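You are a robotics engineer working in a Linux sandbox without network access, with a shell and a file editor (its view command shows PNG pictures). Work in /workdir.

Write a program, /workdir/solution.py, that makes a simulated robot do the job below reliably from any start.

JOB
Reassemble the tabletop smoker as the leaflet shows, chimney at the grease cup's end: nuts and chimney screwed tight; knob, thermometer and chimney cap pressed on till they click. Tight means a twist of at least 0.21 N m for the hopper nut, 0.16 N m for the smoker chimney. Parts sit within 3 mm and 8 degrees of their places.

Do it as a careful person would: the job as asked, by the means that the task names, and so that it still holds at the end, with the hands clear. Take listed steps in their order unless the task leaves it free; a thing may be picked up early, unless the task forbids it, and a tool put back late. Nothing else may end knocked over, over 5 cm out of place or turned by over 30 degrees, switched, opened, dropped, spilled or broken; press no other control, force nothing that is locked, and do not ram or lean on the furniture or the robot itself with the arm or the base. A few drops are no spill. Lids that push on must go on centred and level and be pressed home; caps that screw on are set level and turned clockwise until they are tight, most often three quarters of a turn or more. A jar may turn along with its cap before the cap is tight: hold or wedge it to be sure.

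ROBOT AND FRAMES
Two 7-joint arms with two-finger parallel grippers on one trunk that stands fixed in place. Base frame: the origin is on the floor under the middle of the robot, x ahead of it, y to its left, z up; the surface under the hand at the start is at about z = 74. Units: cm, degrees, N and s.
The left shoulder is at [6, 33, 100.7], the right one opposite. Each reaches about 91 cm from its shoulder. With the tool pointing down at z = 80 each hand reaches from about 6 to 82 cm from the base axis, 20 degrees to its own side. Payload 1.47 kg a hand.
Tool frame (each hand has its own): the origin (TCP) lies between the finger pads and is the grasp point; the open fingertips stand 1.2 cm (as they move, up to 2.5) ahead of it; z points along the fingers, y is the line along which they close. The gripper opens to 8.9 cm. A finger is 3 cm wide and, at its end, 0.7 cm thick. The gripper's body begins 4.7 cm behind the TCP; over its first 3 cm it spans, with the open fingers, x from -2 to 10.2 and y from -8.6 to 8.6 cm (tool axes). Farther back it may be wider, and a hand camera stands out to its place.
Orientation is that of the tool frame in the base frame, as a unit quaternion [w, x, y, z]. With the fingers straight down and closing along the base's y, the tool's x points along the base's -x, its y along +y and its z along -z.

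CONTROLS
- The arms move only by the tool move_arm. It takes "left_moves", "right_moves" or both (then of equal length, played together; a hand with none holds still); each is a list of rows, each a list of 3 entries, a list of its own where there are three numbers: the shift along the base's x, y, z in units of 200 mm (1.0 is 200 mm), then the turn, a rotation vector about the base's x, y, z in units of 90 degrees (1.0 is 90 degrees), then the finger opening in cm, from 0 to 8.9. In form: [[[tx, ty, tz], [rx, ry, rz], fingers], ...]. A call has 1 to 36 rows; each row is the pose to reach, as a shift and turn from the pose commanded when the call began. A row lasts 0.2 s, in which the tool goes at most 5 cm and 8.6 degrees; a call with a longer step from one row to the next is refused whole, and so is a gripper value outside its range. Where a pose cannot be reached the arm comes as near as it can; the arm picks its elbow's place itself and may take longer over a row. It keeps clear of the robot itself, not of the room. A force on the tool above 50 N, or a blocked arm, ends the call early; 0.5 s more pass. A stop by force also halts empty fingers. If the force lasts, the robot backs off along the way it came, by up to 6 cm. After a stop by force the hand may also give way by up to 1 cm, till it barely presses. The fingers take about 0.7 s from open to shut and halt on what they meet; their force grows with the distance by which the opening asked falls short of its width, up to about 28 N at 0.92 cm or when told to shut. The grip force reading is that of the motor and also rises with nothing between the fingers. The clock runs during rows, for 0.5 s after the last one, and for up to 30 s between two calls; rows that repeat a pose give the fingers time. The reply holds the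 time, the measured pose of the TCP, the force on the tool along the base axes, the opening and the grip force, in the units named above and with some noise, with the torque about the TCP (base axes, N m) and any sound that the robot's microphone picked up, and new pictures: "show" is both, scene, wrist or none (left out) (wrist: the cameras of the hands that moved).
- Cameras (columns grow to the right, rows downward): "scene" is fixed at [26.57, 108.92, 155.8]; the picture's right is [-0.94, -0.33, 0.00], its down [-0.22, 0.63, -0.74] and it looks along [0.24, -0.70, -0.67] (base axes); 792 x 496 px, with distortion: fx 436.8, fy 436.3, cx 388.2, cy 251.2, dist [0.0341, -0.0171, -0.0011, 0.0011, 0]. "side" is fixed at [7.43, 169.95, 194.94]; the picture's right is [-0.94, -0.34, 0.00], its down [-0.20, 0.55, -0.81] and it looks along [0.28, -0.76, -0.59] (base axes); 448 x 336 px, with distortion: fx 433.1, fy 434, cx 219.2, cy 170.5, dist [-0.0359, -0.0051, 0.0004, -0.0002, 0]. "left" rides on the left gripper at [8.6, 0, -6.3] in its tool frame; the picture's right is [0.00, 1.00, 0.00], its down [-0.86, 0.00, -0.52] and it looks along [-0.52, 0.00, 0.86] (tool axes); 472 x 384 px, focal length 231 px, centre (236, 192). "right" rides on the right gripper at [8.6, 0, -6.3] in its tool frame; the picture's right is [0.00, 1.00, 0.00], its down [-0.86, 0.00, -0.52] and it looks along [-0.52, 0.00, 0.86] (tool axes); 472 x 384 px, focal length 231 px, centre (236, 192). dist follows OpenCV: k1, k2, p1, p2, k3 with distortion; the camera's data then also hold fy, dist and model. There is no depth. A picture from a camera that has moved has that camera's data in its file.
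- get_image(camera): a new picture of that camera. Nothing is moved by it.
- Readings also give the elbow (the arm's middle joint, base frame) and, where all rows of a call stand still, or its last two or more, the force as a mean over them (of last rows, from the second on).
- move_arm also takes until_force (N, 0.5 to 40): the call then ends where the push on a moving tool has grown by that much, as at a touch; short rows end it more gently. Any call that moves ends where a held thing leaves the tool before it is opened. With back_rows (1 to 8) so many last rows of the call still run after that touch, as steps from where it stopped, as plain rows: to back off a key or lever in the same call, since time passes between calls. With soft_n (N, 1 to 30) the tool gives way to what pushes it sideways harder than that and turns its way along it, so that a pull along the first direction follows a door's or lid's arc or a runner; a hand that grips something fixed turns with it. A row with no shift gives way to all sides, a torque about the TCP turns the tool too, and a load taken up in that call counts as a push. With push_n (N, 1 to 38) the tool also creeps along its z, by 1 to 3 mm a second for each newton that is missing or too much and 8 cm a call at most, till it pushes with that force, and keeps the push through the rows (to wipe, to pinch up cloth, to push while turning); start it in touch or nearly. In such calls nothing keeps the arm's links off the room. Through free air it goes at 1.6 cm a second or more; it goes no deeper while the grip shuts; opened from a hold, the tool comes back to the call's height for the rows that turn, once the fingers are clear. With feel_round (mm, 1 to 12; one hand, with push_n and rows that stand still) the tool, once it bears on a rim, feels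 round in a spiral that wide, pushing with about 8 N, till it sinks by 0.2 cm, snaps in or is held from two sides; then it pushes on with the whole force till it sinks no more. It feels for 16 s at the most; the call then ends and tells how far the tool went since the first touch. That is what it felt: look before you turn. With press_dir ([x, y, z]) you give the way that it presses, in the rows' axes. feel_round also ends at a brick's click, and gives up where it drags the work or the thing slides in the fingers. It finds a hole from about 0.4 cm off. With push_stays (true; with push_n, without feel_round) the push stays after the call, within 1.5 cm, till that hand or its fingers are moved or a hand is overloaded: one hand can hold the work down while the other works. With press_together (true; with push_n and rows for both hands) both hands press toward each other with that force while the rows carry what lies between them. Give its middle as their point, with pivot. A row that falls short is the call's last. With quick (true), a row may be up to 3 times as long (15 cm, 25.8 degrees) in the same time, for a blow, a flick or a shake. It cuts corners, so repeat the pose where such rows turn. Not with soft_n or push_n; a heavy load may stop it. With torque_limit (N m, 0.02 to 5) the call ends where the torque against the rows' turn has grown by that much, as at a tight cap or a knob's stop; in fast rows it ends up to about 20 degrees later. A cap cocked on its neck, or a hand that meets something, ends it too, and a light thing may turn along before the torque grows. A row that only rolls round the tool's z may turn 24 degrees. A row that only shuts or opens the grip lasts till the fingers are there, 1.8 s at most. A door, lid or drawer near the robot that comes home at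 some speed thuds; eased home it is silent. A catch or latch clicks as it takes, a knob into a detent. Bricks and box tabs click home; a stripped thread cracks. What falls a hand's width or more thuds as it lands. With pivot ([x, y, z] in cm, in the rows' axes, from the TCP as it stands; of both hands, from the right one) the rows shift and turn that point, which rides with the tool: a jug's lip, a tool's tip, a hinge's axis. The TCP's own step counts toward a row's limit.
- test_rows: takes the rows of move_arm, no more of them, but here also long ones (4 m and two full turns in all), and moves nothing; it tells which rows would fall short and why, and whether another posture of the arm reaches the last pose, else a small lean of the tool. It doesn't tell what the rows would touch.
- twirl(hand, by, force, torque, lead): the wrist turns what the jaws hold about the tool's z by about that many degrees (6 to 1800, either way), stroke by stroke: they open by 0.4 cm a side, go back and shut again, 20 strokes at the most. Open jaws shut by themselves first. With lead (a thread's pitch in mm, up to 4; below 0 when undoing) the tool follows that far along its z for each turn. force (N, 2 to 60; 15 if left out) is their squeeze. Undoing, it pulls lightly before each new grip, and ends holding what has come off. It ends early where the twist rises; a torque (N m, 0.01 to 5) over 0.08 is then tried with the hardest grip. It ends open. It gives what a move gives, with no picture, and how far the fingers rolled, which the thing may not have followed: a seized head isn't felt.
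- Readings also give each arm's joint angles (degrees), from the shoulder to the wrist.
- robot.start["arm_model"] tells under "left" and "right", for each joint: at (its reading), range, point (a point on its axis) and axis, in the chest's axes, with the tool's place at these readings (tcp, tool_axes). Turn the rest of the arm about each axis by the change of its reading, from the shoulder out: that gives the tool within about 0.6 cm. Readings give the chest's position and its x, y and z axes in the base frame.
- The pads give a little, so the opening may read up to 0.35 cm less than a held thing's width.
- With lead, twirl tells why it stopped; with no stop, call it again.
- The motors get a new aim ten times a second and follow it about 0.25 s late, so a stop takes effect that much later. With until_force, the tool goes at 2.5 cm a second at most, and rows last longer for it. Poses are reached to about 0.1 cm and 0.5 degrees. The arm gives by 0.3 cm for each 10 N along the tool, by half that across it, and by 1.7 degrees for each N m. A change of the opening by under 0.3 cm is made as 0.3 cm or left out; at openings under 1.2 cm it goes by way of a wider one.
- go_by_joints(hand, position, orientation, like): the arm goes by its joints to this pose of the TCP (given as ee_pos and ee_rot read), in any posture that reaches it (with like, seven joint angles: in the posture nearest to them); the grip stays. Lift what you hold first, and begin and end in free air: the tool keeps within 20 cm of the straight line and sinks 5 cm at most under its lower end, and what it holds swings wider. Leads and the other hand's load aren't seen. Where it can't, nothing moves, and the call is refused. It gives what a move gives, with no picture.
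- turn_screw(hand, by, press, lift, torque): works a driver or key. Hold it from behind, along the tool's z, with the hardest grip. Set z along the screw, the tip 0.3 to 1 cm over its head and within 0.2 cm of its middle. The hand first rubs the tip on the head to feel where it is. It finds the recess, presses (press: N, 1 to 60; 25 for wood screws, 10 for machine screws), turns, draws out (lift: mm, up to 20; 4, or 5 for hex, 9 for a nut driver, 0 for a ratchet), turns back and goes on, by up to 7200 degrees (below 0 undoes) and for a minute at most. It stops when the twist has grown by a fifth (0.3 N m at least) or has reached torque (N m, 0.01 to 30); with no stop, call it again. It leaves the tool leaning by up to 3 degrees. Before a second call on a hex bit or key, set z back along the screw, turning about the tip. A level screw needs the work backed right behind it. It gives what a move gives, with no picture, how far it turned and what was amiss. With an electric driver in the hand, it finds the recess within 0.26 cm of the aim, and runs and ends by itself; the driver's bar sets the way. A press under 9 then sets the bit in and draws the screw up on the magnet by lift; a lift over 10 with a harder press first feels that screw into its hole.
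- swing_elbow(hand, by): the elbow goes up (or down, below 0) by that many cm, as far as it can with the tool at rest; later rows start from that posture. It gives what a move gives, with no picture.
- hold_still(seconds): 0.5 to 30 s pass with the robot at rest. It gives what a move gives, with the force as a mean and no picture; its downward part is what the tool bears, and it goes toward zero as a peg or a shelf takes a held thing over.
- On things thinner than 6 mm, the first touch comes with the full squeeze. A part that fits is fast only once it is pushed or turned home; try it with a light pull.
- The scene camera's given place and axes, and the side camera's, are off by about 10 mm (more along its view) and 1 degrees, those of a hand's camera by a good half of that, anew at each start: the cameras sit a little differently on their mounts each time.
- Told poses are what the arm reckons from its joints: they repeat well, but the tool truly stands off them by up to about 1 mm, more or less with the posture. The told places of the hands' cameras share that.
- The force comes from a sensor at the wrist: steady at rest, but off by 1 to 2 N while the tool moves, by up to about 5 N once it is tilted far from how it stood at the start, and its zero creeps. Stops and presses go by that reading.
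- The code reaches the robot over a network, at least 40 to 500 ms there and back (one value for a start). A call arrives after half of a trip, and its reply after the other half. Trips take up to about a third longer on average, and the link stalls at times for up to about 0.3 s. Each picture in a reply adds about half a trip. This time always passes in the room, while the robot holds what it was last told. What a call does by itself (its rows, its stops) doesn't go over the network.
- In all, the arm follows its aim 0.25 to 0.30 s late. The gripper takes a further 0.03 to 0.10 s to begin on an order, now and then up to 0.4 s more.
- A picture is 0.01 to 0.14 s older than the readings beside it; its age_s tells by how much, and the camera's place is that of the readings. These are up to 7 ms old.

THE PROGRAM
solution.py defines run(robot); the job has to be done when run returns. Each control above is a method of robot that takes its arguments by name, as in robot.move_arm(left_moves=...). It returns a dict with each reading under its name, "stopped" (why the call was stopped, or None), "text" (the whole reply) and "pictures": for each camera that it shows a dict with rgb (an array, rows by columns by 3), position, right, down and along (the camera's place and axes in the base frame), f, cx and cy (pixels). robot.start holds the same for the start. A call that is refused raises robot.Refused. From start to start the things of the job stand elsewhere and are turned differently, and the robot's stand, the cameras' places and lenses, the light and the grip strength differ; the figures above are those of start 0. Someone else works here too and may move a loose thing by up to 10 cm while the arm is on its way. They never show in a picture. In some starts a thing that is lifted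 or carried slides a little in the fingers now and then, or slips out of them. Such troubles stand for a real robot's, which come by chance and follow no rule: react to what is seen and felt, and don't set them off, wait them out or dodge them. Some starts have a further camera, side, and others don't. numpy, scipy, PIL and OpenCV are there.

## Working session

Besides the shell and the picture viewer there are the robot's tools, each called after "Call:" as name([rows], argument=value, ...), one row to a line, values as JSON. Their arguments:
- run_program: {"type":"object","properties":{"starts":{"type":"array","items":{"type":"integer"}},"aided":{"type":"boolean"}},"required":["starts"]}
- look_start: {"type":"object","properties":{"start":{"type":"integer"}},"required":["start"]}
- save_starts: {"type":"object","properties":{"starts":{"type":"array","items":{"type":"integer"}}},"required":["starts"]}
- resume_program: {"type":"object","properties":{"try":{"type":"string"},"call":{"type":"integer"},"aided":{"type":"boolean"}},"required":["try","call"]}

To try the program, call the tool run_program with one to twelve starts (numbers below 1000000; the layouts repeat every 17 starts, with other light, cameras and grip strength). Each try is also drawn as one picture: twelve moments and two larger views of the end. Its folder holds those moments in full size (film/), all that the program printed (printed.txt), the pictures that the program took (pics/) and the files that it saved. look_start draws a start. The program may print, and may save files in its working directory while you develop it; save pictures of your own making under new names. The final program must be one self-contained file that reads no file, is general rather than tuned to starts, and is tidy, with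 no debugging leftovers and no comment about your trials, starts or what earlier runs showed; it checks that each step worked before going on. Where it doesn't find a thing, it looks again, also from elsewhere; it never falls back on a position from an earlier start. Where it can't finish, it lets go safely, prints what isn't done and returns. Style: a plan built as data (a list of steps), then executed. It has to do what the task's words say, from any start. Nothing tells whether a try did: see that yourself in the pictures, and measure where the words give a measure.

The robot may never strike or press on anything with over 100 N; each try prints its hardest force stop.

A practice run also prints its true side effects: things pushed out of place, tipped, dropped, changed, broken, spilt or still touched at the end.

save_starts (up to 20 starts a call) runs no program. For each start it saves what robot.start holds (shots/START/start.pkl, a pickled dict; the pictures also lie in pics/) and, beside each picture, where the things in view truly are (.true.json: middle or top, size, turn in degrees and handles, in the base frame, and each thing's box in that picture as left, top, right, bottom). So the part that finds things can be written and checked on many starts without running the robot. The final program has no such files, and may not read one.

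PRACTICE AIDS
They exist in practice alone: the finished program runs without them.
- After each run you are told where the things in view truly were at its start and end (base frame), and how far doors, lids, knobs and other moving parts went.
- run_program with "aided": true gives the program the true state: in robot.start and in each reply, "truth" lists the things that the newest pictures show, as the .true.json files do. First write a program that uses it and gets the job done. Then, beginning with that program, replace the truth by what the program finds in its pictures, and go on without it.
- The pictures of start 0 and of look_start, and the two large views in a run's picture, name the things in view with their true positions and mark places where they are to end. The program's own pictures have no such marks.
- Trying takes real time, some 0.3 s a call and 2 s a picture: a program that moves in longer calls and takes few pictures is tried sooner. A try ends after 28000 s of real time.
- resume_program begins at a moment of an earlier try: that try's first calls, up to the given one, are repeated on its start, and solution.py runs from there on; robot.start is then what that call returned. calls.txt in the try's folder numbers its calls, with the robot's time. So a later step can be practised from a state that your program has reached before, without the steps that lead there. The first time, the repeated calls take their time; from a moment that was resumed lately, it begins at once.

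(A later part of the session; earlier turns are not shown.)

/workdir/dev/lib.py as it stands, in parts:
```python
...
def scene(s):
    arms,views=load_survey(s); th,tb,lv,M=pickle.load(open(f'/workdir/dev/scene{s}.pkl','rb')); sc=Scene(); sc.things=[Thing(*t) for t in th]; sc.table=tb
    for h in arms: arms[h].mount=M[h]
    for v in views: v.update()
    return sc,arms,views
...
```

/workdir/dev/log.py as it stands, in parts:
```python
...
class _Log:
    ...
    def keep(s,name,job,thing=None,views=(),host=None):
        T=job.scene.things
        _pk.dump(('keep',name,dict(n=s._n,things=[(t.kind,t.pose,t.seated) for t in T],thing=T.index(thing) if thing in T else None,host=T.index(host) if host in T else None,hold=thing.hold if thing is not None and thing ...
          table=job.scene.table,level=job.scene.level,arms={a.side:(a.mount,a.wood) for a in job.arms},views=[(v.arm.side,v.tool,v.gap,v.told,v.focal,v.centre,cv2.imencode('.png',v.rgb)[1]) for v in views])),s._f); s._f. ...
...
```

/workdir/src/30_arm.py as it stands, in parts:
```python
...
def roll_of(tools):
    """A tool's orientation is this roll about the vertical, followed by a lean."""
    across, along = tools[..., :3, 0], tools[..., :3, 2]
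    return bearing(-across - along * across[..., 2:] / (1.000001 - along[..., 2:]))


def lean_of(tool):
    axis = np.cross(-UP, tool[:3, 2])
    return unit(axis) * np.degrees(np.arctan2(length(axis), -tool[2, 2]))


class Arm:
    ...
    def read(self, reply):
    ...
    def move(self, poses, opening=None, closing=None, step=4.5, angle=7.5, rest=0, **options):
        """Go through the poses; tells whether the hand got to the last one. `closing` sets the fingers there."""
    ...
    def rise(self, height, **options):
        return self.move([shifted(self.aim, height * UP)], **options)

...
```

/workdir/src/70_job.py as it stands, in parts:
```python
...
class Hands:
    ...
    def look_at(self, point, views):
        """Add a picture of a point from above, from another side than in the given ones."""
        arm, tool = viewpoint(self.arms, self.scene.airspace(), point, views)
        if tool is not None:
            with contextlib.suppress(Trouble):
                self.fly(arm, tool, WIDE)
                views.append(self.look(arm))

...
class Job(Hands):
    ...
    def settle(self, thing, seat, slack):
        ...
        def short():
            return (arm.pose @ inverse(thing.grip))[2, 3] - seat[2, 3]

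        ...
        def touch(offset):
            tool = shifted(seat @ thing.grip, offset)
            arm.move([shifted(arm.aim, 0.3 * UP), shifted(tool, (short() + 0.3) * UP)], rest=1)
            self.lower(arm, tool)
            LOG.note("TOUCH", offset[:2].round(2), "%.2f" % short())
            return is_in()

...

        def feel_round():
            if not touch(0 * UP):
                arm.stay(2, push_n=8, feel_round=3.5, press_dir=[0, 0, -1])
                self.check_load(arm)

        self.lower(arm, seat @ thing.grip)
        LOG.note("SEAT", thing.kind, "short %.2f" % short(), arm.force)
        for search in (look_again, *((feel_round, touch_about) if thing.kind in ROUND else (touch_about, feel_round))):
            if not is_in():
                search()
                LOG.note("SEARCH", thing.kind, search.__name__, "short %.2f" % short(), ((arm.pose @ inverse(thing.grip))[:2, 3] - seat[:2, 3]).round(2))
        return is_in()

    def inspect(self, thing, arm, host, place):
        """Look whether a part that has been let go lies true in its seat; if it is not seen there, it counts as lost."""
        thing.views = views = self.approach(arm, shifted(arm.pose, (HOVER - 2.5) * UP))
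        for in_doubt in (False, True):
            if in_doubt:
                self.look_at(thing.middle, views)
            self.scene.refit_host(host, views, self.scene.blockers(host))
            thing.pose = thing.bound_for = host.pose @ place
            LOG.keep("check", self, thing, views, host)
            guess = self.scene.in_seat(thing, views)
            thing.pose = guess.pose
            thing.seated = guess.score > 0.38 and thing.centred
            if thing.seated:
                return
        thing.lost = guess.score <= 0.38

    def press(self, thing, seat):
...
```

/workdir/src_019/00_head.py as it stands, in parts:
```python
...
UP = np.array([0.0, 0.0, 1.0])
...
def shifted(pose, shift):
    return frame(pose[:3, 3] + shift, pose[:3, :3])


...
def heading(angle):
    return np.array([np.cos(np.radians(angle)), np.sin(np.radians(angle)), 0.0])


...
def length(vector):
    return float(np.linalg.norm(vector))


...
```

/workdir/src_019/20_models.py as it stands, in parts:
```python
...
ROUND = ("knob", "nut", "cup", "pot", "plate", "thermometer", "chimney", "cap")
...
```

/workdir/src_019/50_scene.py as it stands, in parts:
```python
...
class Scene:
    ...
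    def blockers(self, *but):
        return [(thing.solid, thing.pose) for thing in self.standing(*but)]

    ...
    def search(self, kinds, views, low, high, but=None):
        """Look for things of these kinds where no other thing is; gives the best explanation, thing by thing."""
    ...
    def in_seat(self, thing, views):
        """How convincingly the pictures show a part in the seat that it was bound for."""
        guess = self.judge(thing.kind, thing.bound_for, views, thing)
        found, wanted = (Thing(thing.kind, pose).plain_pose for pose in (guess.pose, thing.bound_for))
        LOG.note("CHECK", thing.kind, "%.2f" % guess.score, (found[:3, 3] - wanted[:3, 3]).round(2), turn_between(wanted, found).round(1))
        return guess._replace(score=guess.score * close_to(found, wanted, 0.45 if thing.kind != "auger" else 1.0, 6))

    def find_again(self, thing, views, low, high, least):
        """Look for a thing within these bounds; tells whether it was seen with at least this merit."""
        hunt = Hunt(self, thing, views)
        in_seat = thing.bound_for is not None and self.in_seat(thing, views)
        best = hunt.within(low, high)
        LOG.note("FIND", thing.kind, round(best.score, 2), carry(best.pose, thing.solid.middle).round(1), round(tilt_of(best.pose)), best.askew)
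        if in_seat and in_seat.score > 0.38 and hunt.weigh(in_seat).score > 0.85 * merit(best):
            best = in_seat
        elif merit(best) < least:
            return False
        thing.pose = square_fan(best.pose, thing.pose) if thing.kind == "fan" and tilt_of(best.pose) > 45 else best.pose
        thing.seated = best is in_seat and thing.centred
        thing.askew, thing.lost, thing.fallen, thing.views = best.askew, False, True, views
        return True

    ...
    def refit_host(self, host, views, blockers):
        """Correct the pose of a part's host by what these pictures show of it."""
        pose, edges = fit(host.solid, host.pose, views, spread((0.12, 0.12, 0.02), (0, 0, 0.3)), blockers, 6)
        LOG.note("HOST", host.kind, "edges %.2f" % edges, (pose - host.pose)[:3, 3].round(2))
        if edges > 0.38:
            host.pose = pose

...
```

```bash
cd /workdir && python - <<'E'
from tools.ed import *
sub('70_job.py','''            tool = shifted(seat @ thing.grip, offset)
            arm.move([shifted(arm.aim, 0.3 * UP), shifted(tool, (short() + 0.3) * UP)], rest=1)
''','''            tool = shifted(seat @ thing.grip, offset)
            arm.rise(0.4, rest=2)
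            arm.aim = arm.pose
            arm.move([shifted(tool, short() * UP)], rest=1)
''')
sub('70_job.py','''        for search in (look_again, *((feel_round, touch_about) if thing.kind in ROUND else (touch_about, feel_round))):''','''        for search in (look_again, feel_round if thing.kind in ROUND else touch_about, feel_round):''')
sub('70_job.py','''        for in_doubt in (False, True):
            if in_doubt:
                self.look_at(thing.middle, views)
            self.scene.refit_host(host, views, self.scene.blockers(host))
            thing.pose = thing.bound_for = host.pose @ place
            LOG.keep("check", self, thing, views, host)
            guess = self.scene.in_seat(thing, views)
            thing.pose = guess.pose
            thing.seated = guess.score > 0.38 and thing.centred
            if thing.seated:
                return
        thing.lost = guess.score <= 0.38
''','''        for looks, least in ((0, 0.38), (1, 0.27)):
            if looks:
                self.look_at(thing.middle, views)
            self.scene.refit_host(host, views, self.scene.blockers(host))
            thing.pose = thing.bound_for = host.pose @ place
            LOG.keep("check", self, thing, views, host)
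            guess = self.scene.in_seat(thing, views)
            thing.pose = guess.pose
            thing.seated = guess.score > least and thing.centred
            if thing.seated:
                return
        thing.lost = guess.score <= least
''')
sub('50_scene.py','''in_seat and in_seat.score > 0.38 and''','''in_seat and in_seat.score > min(least, 0.38) and''')
E
grep -h '^# CHECK' runs/019_start*/log.txt runs/018_start*/log.txt runs/017_start*/log.txt | awk '{k=$3; s=$4; n[k]++; if(!(k in mn)||s<mn[k])mn[k]=s; if(s<0.38) low[k]=low[k]" "s} END{for(k in n) print k,n[k],mn[k],low[k]}'; ls runs | tail -30 | tr '\n' ' '; ls runs/019_start68; cat tools/tab.py
```

```text
pan 47 0.00  0.00 0.32 0.00 0.00
guard 38 0.00  0.12 0.00 0.06
fan 71 0.00  0.35 0.00 0.28 0.09 0.09 0.25 0.11 0.11 0.08 0.26 0.26 0.10 0.09 0.26 0.10 0.31 0.27 0.00 0.19 0.20 0.23 0.30 0.30 0.20 0.11 0.24 0.32 0.21 0.26 0.28 0.29 0.24 0.24 0.16 0.37 0.37 0.31 0.26 0.26 0.15
hopper 50 0.06  0.07 0.12 0.12 0.12 0.09 0.08 0.08 0.08 0.08 0.08 0.08 0.08 0.08 0.07 0.06
plate 72 0.02  0.36 0.31 0.33 0.34 0.34 0.34 0.34 0.35 0.37 0.35 0.35 0.35 0.35 0.03 0.05 0.09 0.20 0.31 0.26 0.22 0.04 0.03 0.03 0.03 0.02 0.03 0.05 0.03 0.03 0.06 0.10 0.02 0.02 0.10 0.04 0.09 0.02 0.36
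auger 36 0.42 
motor 51 0.00  0.20 0.23 0.29 0.24 0.00 0.28 0.27 0.29 0.25 0.28 0.24 0.21 0.00 0.25 0.23 0.18
pot 53 0.00  0.17 0.16 0.17 0.16 0.17 0.17 0.00 0.26 0.21 0.20 0.24 0.19 0.24 0.25 0.24 0.30 0.19 0.23
baffle 45 0.00  0.29 0.15 0.30 0.00 0.13 0.28 0.20 0.28
cup 49 0.00  0.00 0.17 0.30 0.23 0.19 0.18 0.23 0.25 0.17 0.12 0.12 0.14 0.19 0.23 0.00 0.30 0.27 0.07
hood 88 0.00  0.09 0.09 0.08 0.07 0.07 0.10 0.07 0.08 0.09 0.06 0.10 0.14 0.10 0.07 0.06 0.07 0.07 0.13 0.13 0.13 0.00 0.11 0.11 0.12 0.13 0.11 0.11 0.12 0.12 0.12 0.12 0.13 0.10 0.12 0.12 0.12 0.12 0.10 0.10 0.10 0.10 0.12 0.12 0.12 0.12 0.08 0.08 0.08 0.09 0.08 0.08 0.08 0.09 0.08 0.08 0.08 0.09
grate 89 0.00  0.00 0.16 0.36 0.11 0.17
cover 39 0.00  0.29 0.29 0.30 0.00
017_start46 017_start47 017_start49 017_start50 018_start51 018_start52 018_start53 018_start54 018_start55 018_start58 018_start59 018_start61 018_start63 018_start64 018_start66 018_start67 019_start68 019_start69 019_start70 019_start71 019_start72 019_start73 019_start74 019_start75 019_start76 019_start77 019_start78 019_start79 020_start2 021_start2 calls.txt
film
film.png
log.pkl
log.txt
pics
printed.txt
solution.py
import sys,glob,re,collections
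run=sys.argv[1]; key=sys.argv[2]; D=collections.defaultdict(list)
for f in sorted(glob.glob(f'/workdir/runs/{run}_start*/log.txt'),key=lambda f:int(re.search(r'start(\d+)',f)[1])):
    s=re.search(r'start(\d+)',f)[1]; kind=None
    for l in open(f):
        m=re.match(r'# take (\w+)',l)
        if m: kind=m[1]
        m=re.search(key,l)
        if m: D[kind].append((s+':' if '-s' in sys.argv else '')+'/'.join(re.sub(r'\s+',' ',g or '').strip() for g in m.groups()))
for k,v in D.items(): print(k,' | '.join(v))
```

```bash
cd /workdir && python - <<'E'
import glob,re,collections,numpy as np
D=collections.defaultdict(list); F=collections.defaultdict(list)
for f in sorted(glob.glob('runs/01[789]_start*/log.txt')):
    L=[l for l in open(f) if l.startswith('#')]
    for i,l in enumerate(L):
        m=re.match(r'# CHECK (\w+) (\S+)',l)
        if m:
            (D if L[i-1].startswith('# HOST') else F)[m[1]].append(float(m[2]))
for k in D: print(k,'insp',np.sort(D[k])[:12],'find',np.sort(F[k])[-10:])
E
```

```text
fan insp [0.35 0.42 0.45 0.48 0.55 0.55 0.55 0.59 0.6  0.61 0.62 0.62] find [0.48 0.49 0.5  0.51 0.52 0.59 0.67 0.67 0.68 0.7 ]
motor insp [0.44 0.49 0.51 0.52 0.53 0.55 0.55 0.57 0.57 0.57 0.58 0.59] find [0.49 0.5  0.53 0.56 0.57 0.58 0.6  0.61 0.63 0.63]
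auger insp [0.43 0.43 0.44 0.46 0.47 0.47 0.48 0.49 0.5  0.51 0.52 0.52] find [0.45 0.46 0.49 0.5  0.54 0.55 0.55 0.56 0.57 0.57]
hopper insp [0.49 0.52 0.55 0.56 0.56 0.57 0.58 0.58 0.59 0.59 0.6  0.62] find [0.51 0.57 0.61 0.62 0.63 0.64 0.64 0.67 0.68 0.7 ]
guard insp [0.55 0.56 0.56 0.59 0.59 0.59 0.6  0.6  0.62 0.62 0.64 0.64] find [0.55 0.56 0.59 0.6  0.65 0.65 0.66 0.74 0.75 0.78]
cover insp [0.61 0.63 0.64 0.64 0.65 0.67 0.67 0.67 0.67 0.68 0.69 0.7 ] find [0.52 0.53 0.56 0.56 0.6  0.63 0.63 0.65 0.68 0.74]
cup insp [0.5  0.53 0.56 0.58 0.61 0.61 0.61 0.62 0.62 0.63 0.63 0.64] find [0.54 0.56 0.56 0.59 0.59 0.6  0.64 0.7  0.73 0.75]
pot insp [0.46 0.49 0.5  0.51 0.51 0.53 0.54 0.55 0.57 0.58 0.58 0.59] find [0.48 0.49 0.51 0.54 0.56 0.59 0.59 0.61 0.62 0.67]
baffle insp [0.49 0.51 0.55 0.57 0.66 0.67 0.67 0.7  0.7  0.71 0.72 0.72] find [0.66 0.69 0.71 0.72 0.73 0.74 0.74 0.75 0.76 0.82]
pan insp [0.49 0.5  0.53 0.54 0.56 0.57 0.57 0.58 0.59 0.59 0.6  0.6 ] find [0.42 0.49 0.54 0.58 0.6  0.62 0.64 0.69 0.69 0.71]
grate insp [0.36 0.41 0.53 0.54 0.54 0.55 0.57 0.57 0.57 0.57 0.57 0.57] find [0.66 0.66 0.67 0.68 0.69 0.7  0.72 0.72 0.73 0.73]
hood insp [0.58 0.62 0.65 0.66 0.66 0.68 0.68 0.68 0.7  0.71 0.71 0.72] find [0.52 0.61 0.62 0.69 0.73 0.73 0.73 0.73 0.74 0.81]
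plate insp [0.31 0.33 0.35 0.36 0.37 0.39 0.39 0.39 0.41 0.43 0.46 0.48] find [0.39 0.41 0.41 0.43 0.48 0.49 0.49 0.54 0.55 0.57]
```

```bash
cd /workdir && python - <<'E'
from tools.ed import *
sub('50_scene.py','''in_seat.score > min(least, 0.38) and''','''in_seat.score > min(least + 0.05, 0.38) and''')
E
cat runs/019_start68/printed.txt | head -60; ls runs/019_start68/film | head -20; cat dev/lib.py | head -80
```

```text
Trying again: the pot slipped out of the fingers.
The smoker is assembled.
real 2871 cpu 124
00_0s.png
01_39s.png
02_107s.png
03_185s.png
04_263s.png
05_361s.png
06_498s.png
07_695s.png
08_903s.png
09_1114s.png
10_1306s.png
11_1511s.png
import glob,time,pickle
for f in sorted(glob.glob('/workdir/src/[0-8]*.py')): exec(compile(open(f).read(),f,'exec'))
from tools.logs import read,decode
def survey(s):
    return sorted(glob.glob(f'/workdir/runs/01[2-9]_start{s}')+glob.glob(f'/workdir/runs/0[2-9]?_start{s}'))[:1] or glob.glob(f'/workdir/runs/009_start{s}') + glob.glob(f'/workdir/runs/01[01]_start{s}')
class LOG:
    notes=[]; loud=False
    def note(*a):
        LOG.notes.append(a)
        if LOG.loud: print(*a)
    def keep(*a): pass
np.set_printoptions(suppress=True,linewidth=200)
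from tools.mont import mont as _mont
def mont(ims,cols,out="v/a.png",scale=1.0): _mont(ims,cols,out,scale)
import json
def truth(s):
    out={}
    for f in glob.glob(f'/workdir/shots/{s%17}/pics/*.true.json'):
        for o in json.load(open(f))['things']: out[(o['name'],tuple(o['centre']))]=o
    return list(out.values())
KIND={'pellet auger':'auger','auger motor':'motor','draft fan':'fan','small pellet hopper':'hopper','hopper guard':'guard','hopper cover':'cover','fire pot':'pot','burn plate':'plate','heat baffle':'baffle','small drip pan':'pan','half grate':'grate','grease cup':'cup','smoker hood':'hood','control knob':'knob','hopper nut':'nut'}
class FakeRobot:
    def __init__(s,d): s.start=d
def load_survey(s,path=None):
    L=read(path or survey(s)[0]); rb=FakeRobot(L[0][2]); arms={h:Arm(rb,h) for h in('left','right')}; views=[]
    for n,k,d in L:
        if n=='keep': break
        for h in arms:
            if h in d['pictures']: arms[h].read(decode(d)); views.append(View(arms[h]))
    try: M=pickle.load(open('/workdir/dev/mounts.pkl','rb'))
    except: M={}
    for h,a in arms.items():
        vs=[v for v in views if v.arm is a]
        a.mount=mount_from_features(vs)
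        for v in vs: v.update()
        a.wood=wood_tone(vs)
    return arms,views
def draw(v,things,z=1,box=None,gamma=.75,sp=None):
    lo,hi=(np.array([0,0]),np.array([472,384])) if box is None else box
    im=cv2.resize((255*(v.rgb[lo[1]:hi[1],lo[0]:hi[0],::-1]/255.)**gamma).astype(np.uint8),None,fx=z,fy=z,interpolation=cv2.INTER_CUBIC)
    for k,(S,pose) in enumerate(things):
        P,D=S.outline_points(carry(inverse(pose),v.eye),sp or length(v.eye-pose[:3,3])/60/z)
        if not len(P): continue
        P=carry(pose,P); P=P[v.shows(P,[t for j,t in enumerate(things) if j!=k])]
        for p in (v.pixels(P)-lo+.5)*z-.5: cv2.circle(im,tuple(np.round(p).astype(int).tolist()),0,(0,255,0),-1)
    return im
def crop(v,S,pose,size=160,others=()):
    uv=v.pixels(carry(pose,S.vertices)); lo=np.maximum(uv.min(0)-8,0).astype(int); hi=np.minimum(uv.max(0)+8,[472,384]).astype(int)
    if (hi-lo).min()<8: return np.zeros((8,8,3),np.uint8)
    return draw(v,[(S,pose),*others],size/(hi-lo).max(),(lo,hi))
def scene(s):
    arms,views=load_survey(s); th,tb,lv,M=pickle.load(open(f'/workdir/dev/scene{s}.pkl','rb')); sc=Scene(); sc.things=[Thing(*t) for t in th]; sc.table=tb
    for h in arms: arms[h].mount=M[h]
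    for v in views: v.update()
    return sc,arms,views
class _A: pass
class Keep: pass
def keeps(run,s,name=None,kind=None):
    out=[]
    for n,k,d in read(glob.glob(f'/workdir/runs/{run}_start{s}*')[0] if not glob.glob(f'/workdir/runs/{run}_start{s}') else f'/workdir/runs/{run}_start{s}'):
        if n!='keep' or (name and k not in name.split(',')): continue
        if kind and (d['thing'] is None or d['things'][d['thing']][0]!=kind): continue
        K=Keep(); K.name=k; K.n=d['n']; K.s=s; K.hold=d['hold']; sc=K.scene=Scene(); sc.table=d['table']; sc.level=d['level']
        for kd,p,f in d['things']: t=Thing(kd,p); t.seated=f; sc.things.append(t)
        K.thing=None if d['thing'] is None else sc.things[d['thing']]; K.host=None if d['host'] is None else sc.things[d['host']]
        K.arms={}
        for h,(m,w) in d['arms'].items(): a=K.arms[h]=_A(); a.mount=m; a.wood=w; a.side=h
        K.views=[]
        for h,tool,gap,told,f,c,png in d['views']:
            v=View.__new__(View); v.arm=K.arms[h]; v.tool=tool; v.gap=gap; v.told=told; v.focal=f; v.centre=c; v.rgb=cv2.imdecode(png,1); v.update(); K.views.append(v)
        out.append(K)
    return out
def cropb(v,S,pose,size=400,others=(),plain=False,pad=10):
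    uv=v.pixels(carry(pose,S.vertices)); lo=np.maximum(uv.min(0)-pad,0).astype(int); hi=np.minimum(uv.max(0)+pad,[472,384]).astype(int)
    if (hi-lo).min()<8: return np.zeros((8,8,3),np.uint8)
    z=size/(hi-lo).max(); im=draw(v,[],z,(lo,hi),gamma=.65)
    if not plain:
        for S2,p2 in [(S,pose),*others]:
            P,_=S2.outline_points(carry(inverse(p2),v.eye),length(v.eye-pose[:3,3])/231*7/z); P=carry(p2,P); P=P[v.shows(P)]
            for p in (v.pixels(P)-lo+.5)*z-.5: cv2.rectangle(im,tuple(np.floor(p).astype(int).tolist()),tuple((np.floor(p)+1).astype(int).tolist()),(0,255,0),-1)
```

```bash
cd /workdir && for s in 68 69 71 72 73 74 75 76 77 79; do echo "== $s"; grep '^# \(CHECK\|HOST\|SEAT\)' runs/019_start$s/log.txt | grep -A12 'SEAT hopper' | grep -v nut | cut -c3-90 | grep -v 'smoker edges' ; done | head -120
```

```text
== 68
SEAT hopper short 0.00 [ 1.   0.5 -0.9]
CHECK hopper 0.64 [ 0.08 -0.03  0.  ] [0.  0.  0.2]
HOST hopper edges 0.64 [ 0.02  0.04 -0.01]
SEAT guard short -0.01 [0.5 0.4 0.6]
HOST hopper edges 0.67 [-0.01 -0.01 -0.  ]
CHECK guard 0.71 [-0.01  0.03  0.  ] [ 0.   0.  -0.4]
HOST hopper edges 0.63 [-0.04  0.03 -0.  ]
SEAT cover short 0.50 [0.1 0.3 0.5]
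== 69
SEAT hopper short -0.03 [-0.7 -1.6 -1.8]
CHECK hopper 0.56 [0.04 0.03 0.  ] [ 0.   0.  -0.4]
HOST hopper edges 0.57 [0.03 0.06 0.02]
SEAT guard short -0.03 [ 0.2 -1.  -0.1]
HOST hopper edges 0.55 [ 0.   -0.02  0.  ]
CHECK guard 0.59 [ 0.08 -0.05  0.  ] [ 0.   0.  -0.3]
HOST hopper edges 0.52 [-0. -0. -0.]
SEAT cover short -0.08 [-0.5 -0.9 -0.5]
== 71
SEAT hopper short -0.08 [ 0.   0.2 -0.9]
CHECK hopper 0.59 [-0.01  0.04  0.  ] [ 0.   0.  -0.2]
CHECK guard 0.12 [ 0.33 -0.57  0.  ] [0.  0.  0.6]
HOST hopper edges 0.58 [-0.1  -0.13  0.01]
SEAT guard short 0.03 [-0.2  0.1  0.7]
HOST hopper edges 0.66 [-0.   -0.01 -0.  ]
CHECK guard 0.70 [ 0.07 -0.04  0.  ] [ 0.   0.  -0.2]
HOST hopper edges 0.62 [-0.01  0.02 -0.  ]
== 72
SEAT hopper short -0.01 [ 0.1 -0.2 -2.3]
CHECK hopper 0.52 [0.03 0.04 0.  ] [0. 0. 0.]
HOST hopper edges 0.52 [ 0.    0.03 -0.  ]
SEAT guard short 0.01 [-0.2 -0.1  0.3]
HOST hopper edges 0.57 [-0.01 -0.01 -0.01]
CHECK guard 0.56 [ 0.08 -0.01  0.  ] [0.  0.  0.2]
HOST hopper edges 0.53 [-0.01 -0.01  0.  ]
SEAT cover short -0.03 [-0.6 -0.4  0.6]
== 73
SEAT hopper short 0.00 [-0.4 -0.2 -2.2]
CHECK hopper 0.67 [-0.01  0.1   0.  ] [ 0.  0. -0.]
HOST hopper edges 0.63 [ 0.01  0.04 -0.  ]
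SEAT guard short -0.06 [ 0.2 -0.2 -0.2]
HOST hopper edges 0.68 [-0.03 -0.03 -0.02]
CHECK guard 0.68 [ 0.06 -0.    0.  ] [0. 0. 0.]
HOST hopper edges 0.67 [ 0.03 -0.    0.  ]
SEAT cover short -0.05 [ 0.2  0.3 -0.2]
== 74
SEAT hopper short 0.01 [-0.3 -0.3 -1.5]
CHECK hopper 0.65 [0.04 0.05 0.  ] [0.  0.  0.1]
HOST hopper edges 0.62 [ 0.01 -0.   -0.  ]
SEAT guard short -0.00 [-0.1 -0.2  0.4]
HOST hopper edges 0.67 [ 0.   -0.   -0.01]
CHECK guard 0.70 [0.14 0.1  0.  ] [0.  0.  0.4]
HOST hopper edges 0.63 [-0.    0.01 -0.  ]
SEAT cover short -0.06 [0.4 0.2 0.7]
== 75
SEAT hopper short 0.04 [-0.1  0.1 -2.3]
CHECK hopper 0.66 [0.08 0.07 0.  ] [0.  0.  0.1]
HOST hopper edges 0.65 [ 0.03 -0.   -0.01]
SEAT guard short -0.04 [0.3 0.1 0.4]
HOST hopper edges 0.72 [-0.03  0.03 -0.01]
CHECK guard 0.74 [ 0.06 -0.02  0.  ] [0.  0.  0.3]
HOST hopper edges 0.66 [-0.02  0.01 -0.01]
SEAT cover short -0.04 [0.3 0.1 0.3]
== 76
SEAT hopper short 0.06 [ 0.4  0.1 -2.8]
CHECK hopper 0.49 [ 0.1  -0.03  0.  ] [ 0.   0.  -0.3]
HOST hopper edges 0.50 [0.01 0.04 0.01]
SEAT guard short 0.03 [-0.3  0.   0.3]
HOST hopper edges 0.57 [-0.01 -0.02 -0.01]
CHECK guard 0.59 [-0.01  0.06  0.  ] [ 0.   0.  -0.1]
HOST hopper edges 0.50 [ 0.02 -0.01 -0.  ]
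SEAT cover short -0.04 [-0.2 -0.4 -0.5]
== 77
SEAT hopper short 0.00 [-0.1  0.1 -1.9]
CHECK hopper 0.58 [-0.03  0.03  0.  ] [ 0.   0.  -0.2]
HOST hopper edges 0.55 [ 0.02  0.02 -0.  ]
SEAT guard short -0.12 [-0.1  0.   0.6]
HOST hopper edges 0.61 [-0.02 -0.01 -0.01]
CHECK guard 0.62 [0.15 0.09 0.  ] [ 0.   0.  -0.2]
HOST hopper edges 0.61 [ 0.05  0.01 -0.  ]
SEAT cover short 0.03 [-0.2 -0.1  0. ]
== 79
SEAT hopper short -0.01 [-0.9 -0.2 -1.3]
CHECK hopper 0.55 [0.08 0.08 0.  ] [0. 0. 0.]
HOST hopper edges 0.54 [ 0.03  0.03 -0.  ]
SEAT guard short -0.02 [-0.5 -0.2  0.7]
HOST hopper edges 0.66 [-0.02  0.   -0.  ]
CHECK guard 0.56 [ 0.05 -0.01  0.  ] [ 0.   0.  -0.4]
HOST hopper edges 0.62 [ 0.   -0.03  0.  ]
SEAT cover short -0.07 [-0.8 -0.4  0.9]
```

```bash
cd /workdir && export OMP_NUM_THREADS=1 OPENBLAS_NUM_THREADS=1 && cat > dev/bias.py <<'E'
from dev.lib import *
import re,collections,sys
R=collections.defaultdict(list)
for f in sorted(glob.glob('/workdir/runs/01[89]_start*')+glob.glob('/workdir/runs/02[2-9]_start*')):
    run,s=re.search(r'(\d+)_start(\d+)',f).groups()
    L=[(k,d) for n,k,d in read(f) if n=='keep' and k in('seat','check','take')]
    # CHECK lines keyed by call number
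    n=0; C=[]
    for l in open(f+'/log.txt'):
        m=re.match(r'(\d+) \[',l)
        if m: n=int(m[1])
        m=re.match(r'# CHECK (\w+) (\S+) \[(.*?)\]',l)
        if m: C.append((n,m[1],float(m[2]),np.array(m[3].split(),float)))
    take=None
    for i,(k,d) in enumerate(L):
        if k=='take': take=d
        if k=='seat' and i+1<len(L) and L[i+1][0]=='check':
            c=[c for c in C if c[0]==L[i+1][1]['n']]
            if not c: continue
            tool=d['views'][0][1]; c=c[0]
            x=heading(roll_of(tool)+180); y=np.cross(x,UP)
            R[c[1]].append((int(s),d['views'][0][0][0],c[3][0],c[3][1],c[3]@x,c[3]@y,length(lean_of(tool)),roll_of(tool)))
for k,v in R.items():
    A=np.array([r[2:] for r in v])
    print(k,len(v),'base',A[:,:2].mean(0).round(2),A[:,:2].std(0).round(2),'tool',A[:,2:4].mean(0).round(2),A[:,2:4].std(0).round(2),'max',np.hypot(*A[:,:2].T).max().round(2))
    if k in sys.argv:
        for r in v: print('   ',r[0],r[1],np.round(r[2:],2))
E
python -m dev.bias guard cover grate
```

```text
fan 20 base [-0.01  0.04] [0.06 0.09] tool [ 0.06 -0.  ] [0.08 0.05] max 0.24
motor 24 base [0.01 0.03] [0.06 0.05] tool [ 0.01 -0.01] [0.06 0.06] max 0.16
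auger 24 base [0.06 0.01] [0.04 0.06] tool [0.02 0.06] [0.05 0.05] max 0.15
hopper 23 base [0.04 0.02] [0.05 0.04] tool [ 0.04 -0.02] [0.05 0.04] max 0.11
guard 23 base [0.06 0.02] [0.05 0.05] tool [ 0.06 -0.02] [0.05 0.05] max 0.17
    51 r [  0.02   0.08   0.02  -0.08   0.16 180.  ]
    52 r [   0.14    0.07    0.14   -0.07    0.23 -179.66]
    53 r [   0.09   -0.02    0.09    0.02    0.47 -179.89]
    54 r [   0.02    0.03    0.02   -0.03    0.23 -180.  ]
    55 r [   0.08   -0.01    0.08    0.01    0.23 -179.54]
    58 r [   0.04   -0.02    0.04    0.02    0.34 -180.  ]
    59 r [  0.09   0.05   0.09  -0.05   0.26 179.66]
    61 r [  0.05   0.07   0.07   0.05   0.16 -89.35]
    63 r [ -0.09  -0.03  -0.09   0.03  20.28 179.88]
    64 r [  0.09   0.03   0.09  -0.03   0.36 179.77]
    66 r [  0.03  -0.01   0.03   0.01   0.11 179.89]
    68 r [  -0.01    0.03   -0.01   -0.03    0.   -179.77]
    69 r [  0.08  -0.05   0.08   0.05   0.36 179.31]
    70 r [   0.06    0.03    0.06   -0.03    0.26 -179.43]
    71 r [  0.07  -0.04   0.07   0.04   0.41 179.89]
    72 r [   0.08   -0.01    0.08    0.01    0.16 -179.89]
    73 r [   0.06   -0.      0.06    0.      0.11 -179.89]
    74 r [   0.14    0.1     0.14   -0.1     0.11 -179.66]
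    75 r [  0.06  -0.02   0.06   0.02   0.11 179.89]
    76 r [ -0.01   0.06  -0.01  -0.06   0.11 179.66]
    77 r [  0.15   0.09   0.15  -0.09   0.41 179.54]
    78 r [  -0.02    0.11   -0.02   -0.11    0.16 -179.66]
    79 r [   0.05   -0.01    0.05    0.01    0.26 -179.77]
cover 23 base [0.05 0.04] [0.06 0.06] tool [ 0.05 -0.03] [0.07 0.05] max 0.14
    51 r [   0.08    0.11    0.14   -0.01    0.26 -129.95]
    52 r [  0.12   0.05   0.11  -0.07   0.26 170.24]
    53 r [   0.14    0.03    0.14    0.04    0.36 -149.98]
    54 r [   0.07   -0.03    0.02    0.07    0.26 -130.2 ]
    55 r [  0.02  -0.04   0.03   0.04   0.36 169.67]
    58 r [   0.05    0.11    0.07   -0.1     0.36 -169.79]
    59 r [  0.    -0.     0.     0.     0.23 169.9 ]
    61 r [   0.02    0.04    0.03   -0.04    0.41 -169.22]
    63 r [   0.04    0.04    0.05   -0.01   19.65 -150.35]
    64 r [   0.11    0.09    0.14   -0.02    0.36 -150.2 ]
    66 r [   0.04   -0.09   -0.07    0.07    0.41 -109.95]
    68 r [  -0.11   -0.07   -0.12   -0.04    0.11 -130.2 ]
    69 r [  0.03  -0.02   0.03   0.01   0.23 169.33]
    70 r [  -0.06    0.03   -0.05   -0.04    0.23 -169.79]
    71 r [   0.09    0.06    0.1     0.03    0.26 -130.2 ]
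    72 r [  0.07   0.03   0.06  -0.04   0.16 169.79]
    73 r [  0.11   0.05   0.1   -0.07   0.11 169.79]
    74 r [   0.04    0.07    0.05   -0.06    0.34 -169.9 ]
    75 r [   0.08    0.11    0.1    -0.09    0.11 -169.9 ]
    76 r [  0.02   0.14  -0.01  -0.14   0.34 169.56]
    77 r [   0.01    0.11    0.11   -0.03    0.26 -110.36]
    78 r [   0.09    0.08    0.1    -0.06    0.36 -170.24]
    79 r [  0.08   0.07   0.07  -0.08   0.16 170.13]
cup 20 base [0.02 0.03] [0.06 0.08] tool [0.04 0.03] [0.07 0.06] max 0.15
pot 24 base [0.01 0.01] [0.07 0.06] tool [ 0.01 -0.01] [0.05 0.07] max 0.16
baffle 24 base [0.01 0.03] [0.08 0.09] tool [-0.03 -0.01] [0.09 0.08] max 0.24
pan 25 base [ 0.01 -0.08] [0.06 0.12] tool [ 0.08 -0.01] [0.12 0.06] max 0.31
grate 50 base [0.01 0.  ] [0.17 0.1 ] tool [-0.02  0.01] [0.14 0.14] max 0.85
    51 r [ -0.14   0.07  -0.14  -0.07  19.7  179.88]
    51 r [ -0.05  -0.03  -0.05   0.03  46.05 179.75]
    52 r [  0.14  -0.09  -0.09   0.14  20.28 -89.84]
    52 r [  -0.07    0.     -0.07   -0.     24.82 -179.88]
    53 r [   0.01    0.06    0.01   -0.06   24.6  -180.  ]
    53 l [  -0.08   -0.13   -0.08    0.13    0.49 -179.77]
    54 r [  -0.07   -0.01   -0.07    0.01   34.91 -179.88]
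    54 r [  0.09  -0.42  -0.42   0.09  45.88 -89.82]
    54 l [  0.05  -0.16   0.05   0.16   0.41 179.77]
    55 r [   0.07   -0.04    0.07    0.04    0.26 -179.77]
    55 r [  -0.05   -0.07   -0.05    0.07   24.96 -179.88]
    58 r [  -0.06    0.06   -0.06   -0.06    0.26 -179.77]
    58 r [  0.14   0.1    0.1    0.14  29.98 -90.08]
    59 r [ -0.03   0.01  -0.03  -0.01  13.9  179.65]
    59 r [  0.04  -0.02   0.04   0.02  40.13 179.88]
    61 r [ -0.08   0.05  -0.08  -0.05   8.15 179.89]
    61 r [  -0.06    0.     -0.06   -0.     25.07 -179.77]
    63 r [  0.02   0.13   0.02  -0.13  46.01 179.88]
    63 l [ -0.12   0.03  -0.12  -0.03   7.91 179.89]
    64 r [ -0.06  -0.06  -0.06   0.06   0.11 179.89]
    64 r [ -0.04   0.02   0.02  -0.04  25.24 -90.17]
    66 r [  -0.04   -0.02   -0.04    0.02   19.81 -179.88]
    66 r [ -0.06   0.07  -0.06  -0.07   0.32 180.  ]
    67 r [   0.08   -0.1     0.08    0.1    30.27 -179.88]
    68 r [  -0.08   -0.06   -0.08    0.06   19.81 -179.77]
    68 r [   0.13    0.02    0.13   -0.02   46.16 -180.  ]
    69 r [  0.28  -0.12   0.28   0.12  20.28 179.88]
    69 r [ -0.26  -0.02  -0.26   0.02   0.11 180.  ]
    69 r [  0.85   0.01   0.01   0.85  29.9  -90.08]
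    70 r [  -0.05   -0.13   -0.05    0.13   25.07 -179.77]
    71 r [  0.02   0.04   0.02  -0.04  34.7  180.  ]
    71 r [ -0.05   0.3    0.3   -0.05  46.28 -90.09]
    71 l [ -0.08   0.04  -0.08  -0.04   0.32 180.  ]
    72 r [ -0.14   0.06  -0.14  -0.06   0.41 179.66]
    72 r [ -0.07   0.02  -0.07  -0.02  24.6  179.88]
    73 r [  0.03   0.17   0.03  -0.17   0.57 180.  ]
    73 r [ -0.05   0.08  -0.05  -0.08  13.9  179.88]
    74 r [  -0.06    0.06   -0.06   -0.06    0.11 -180.  ]
    74 r [   0.39    0.14    0.39   -0.14   14.25 -179.77]
    74 l [   0.4     0.08    0.4    -0.08    0.41 -179.77]
    75 r [ -0.03   0.01  -0.03  -0.01   0.36 179.89]
    75 r [ -0.08  -0.05  -0.05  -0.08  30.26 -90.08]
    76 r [  -0.12    0.     -0.12   -0.     13.67 -179.77]
    76 r [  -0.11   -0.     -0.11   -0.     40.13 -179.88]
    77 r [ -0.08   0.05  -0.08  -0.05   0.23 179.66]
    77 r [  0.04   0.03   0.04  -0.03  19.7  179.77]
    78 r [ -0.08  -0.04  -0.08   0.04   0.16 179.77]
    78 r [   0.02    0.      0.02    0.     25.18 -179.65]
    79 r [ -0.03   0.07  -0.03  -0.07  24.96 179.88]
    79 r [   0.01   -0.01    0.01    0.01   20.04 -179.65]
hood 20 base [-0.02  0.02] [0.07 0.1 ] tool [-0.01  0.01] [0.1  0.08] max 0.28
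plate 23 base [0.02 0.01] [0.05 0.09] tool [ 0.03 -0.  ] [0.08 0.06] max 0.16
```

```bash
cd /workdir && for s in 69 74; do echo "== $s"; grep '^#' runs/019_start$s/log.txt | awk '/take grate/{p=1} /take hood/{p=0} p' | cut -c3-130; done
```

```text
== 69
take grate right tilt 20 cost 3.4
REFINE grate score 0.51 moved [ 0.2  -0.11  0.02] at [ 79.04 -49.84  75.2 ] tilt 0
gap 0.40 of 0.39 force [-0.62 -1.49  2.17]
SYNC [-0.07  0.09 -0.15] [ 0.4  0.2 -0. ]
SLIDE grate 0 [-0.22 -0.03  0.57] [ 0.   0.9 -0. ] 0.63
HOST smoker edges 0.51 [-0.04 -0.14  0.01]
SEAT grate short 0.15 [ 0.  -0.4 -2.5]
HOST smoker edges 0.58 [0.06 0.06 0.04]
CHECK grate 0.63 [ 0.28 -0.12  0.  ] [0.  0.  0.1]
HOST smoker edges 0.55 [0.   0.   0.01]
CHECK grate 0.66 [ 0.28 -0.12  0.  ] [0.  0.  0.1]
take grate right tilt 0 cost 0.3
REFINE grate score 0.57 moved [-0.01 -0.01  0.08] at [55.35  7.45 86.94] tilt 0
gap 0.40 of 0.39 force [-1.1  -0.08  1.07]
SLIDE grate 0 [ 0.11 -0.01  0.01] [-0.   0.1  0. ] 0.53
HOST smoker edges 0.45 [ 0.01 -0.03 -0.01]
SEAT grate short 1.81 [ 1.2 -1.3 -3.9]
SLIDE grate 0 [ 0.01 -0.   -0.01] [ 0.  -0.7 -0. ] 0.55
SEARCH grate look_again short 1.82 [-0.06  0.03]
TOUCH [0.18 0.  ] 0.11
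SEARCH grate touch_about short 0.11 [ 0.29 -0.  ]
HOST smoker edges 0.60 [ 0.05 -0.   -0.  ]
CHECK grate 0.59 [-0.26 -0.02  0.  ] [ 0.   0.  -0.6]
take grate right tilt 30 cost 6.7
REFINE grate score 0.56 moved [ 0.07 -0.01  0.06] at [ 83.84 -27.69  75.24] tilt 0
gap 3.41 of 3.40 force [-0.71 -1.17  2.17]
SYNC [-0.   -0.04 -0.2 ] [-0.5 -0.  -0.4]
SLIDE grate 0 [ 0.04 -0.03  0.07] [-0.   0.4 -0. ] 0.61
HOST smoker edges 0.69 [-0.08  0.08 -0.01]
SEAT grate short 0.02 [-0.4 -1.6 -2.5]
HOST smoker edges 0.59 [ 0.03  0.   -0.01]
CHECK grate 0.57 [0.85 0.01 0.  ] [ 0.   0.  -0.5]
HOST smoker edges 0.52 [ 0.   -0.   -0.01]
CHECK grate 0.57 [0.12 0.01 0.  ] [ 0.   0.  -0.5]
== 74
take grate right tilt 0 cost 0.7
REFINE grate score 0.70 moved [-0.01 -0.03  0.04] at [ 71.11 -32.45  75.2 ] tilt 0
gap 0.42 of 0.39 force [ 0.14 -0.07  0.83]
SLIDE grate 0 [0.01 0.03 0.03] [0.  0.1 0. ] 0.74
HOST smoker edges 0.57 [ 0.08  0.   -0.  ]
SEAT grate short 0.07 [-0.5 -0.5 -0.4]
HOST smoker edges 0.72 [-0.03  0.04  0.01]
CHECK grate 0.65 [-0.06  0.06  0.  ] [0.  0.  0.1]
take grate right tilt 14 cost 2.4
REFINE grate score 0.70 moved [ 0.01 -0.04 -0.  ] at [ 71.97 -50.65  75.16] tilt 0
gap 0.42 of 0.39 force [ 0.36 -0.09  0.45]
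SLIDE grate 0 [-0.01  0.03 -0.06] [ 0.  -0.2  0. ] 0.77
HOST smoker edges 0.54 [ 0.04  0.01 -0.  ]
SEAT grate short 0.03 [ 0.3 -0.5 -1.3]
HOST smoker edges 0.66 [ 0.01 -0.01 -0.02]
CHECK grate 0.64 [0.39 0.14 0.  ] [0.  0.  0.2]
HOST smoker edges 0.64 [-0.01  0.01 -0.02]
CHECK grate 0.66 [-0.16  0.13  0.  ] [0.  0.  0.3]
take grate left tilt 0 cost 0.7
REFINE grate score 0.62 moved [-0.07 -0.04  0.11] at [54.74 15.53 86.81] tilt 0
gap 0.42 of 0.39 force [-0.32  0.22  1.38]
SLIDE grate 0 [ 0.    0.   -0.03] [-0.   0.1  0. ] 0.78
HOST smoker edges 0.62 [-0.1  0.   0. ]
SEAT grate short 0.09 [-1.2  0.1 -1.9]
HOST smoker edges 0.74 [-0.04 -0.05 -0.  ]
CHECK grate 0.62 [0.4  0.08 0.  ] [ 0.   0.  -0.3]
HOST smoker edges 0.79 [ 0.05 -0.    0.01]
CHECK grate 0.66 [-0.05  0.08  0.  ] [ 0.   0.  -0.2]
```

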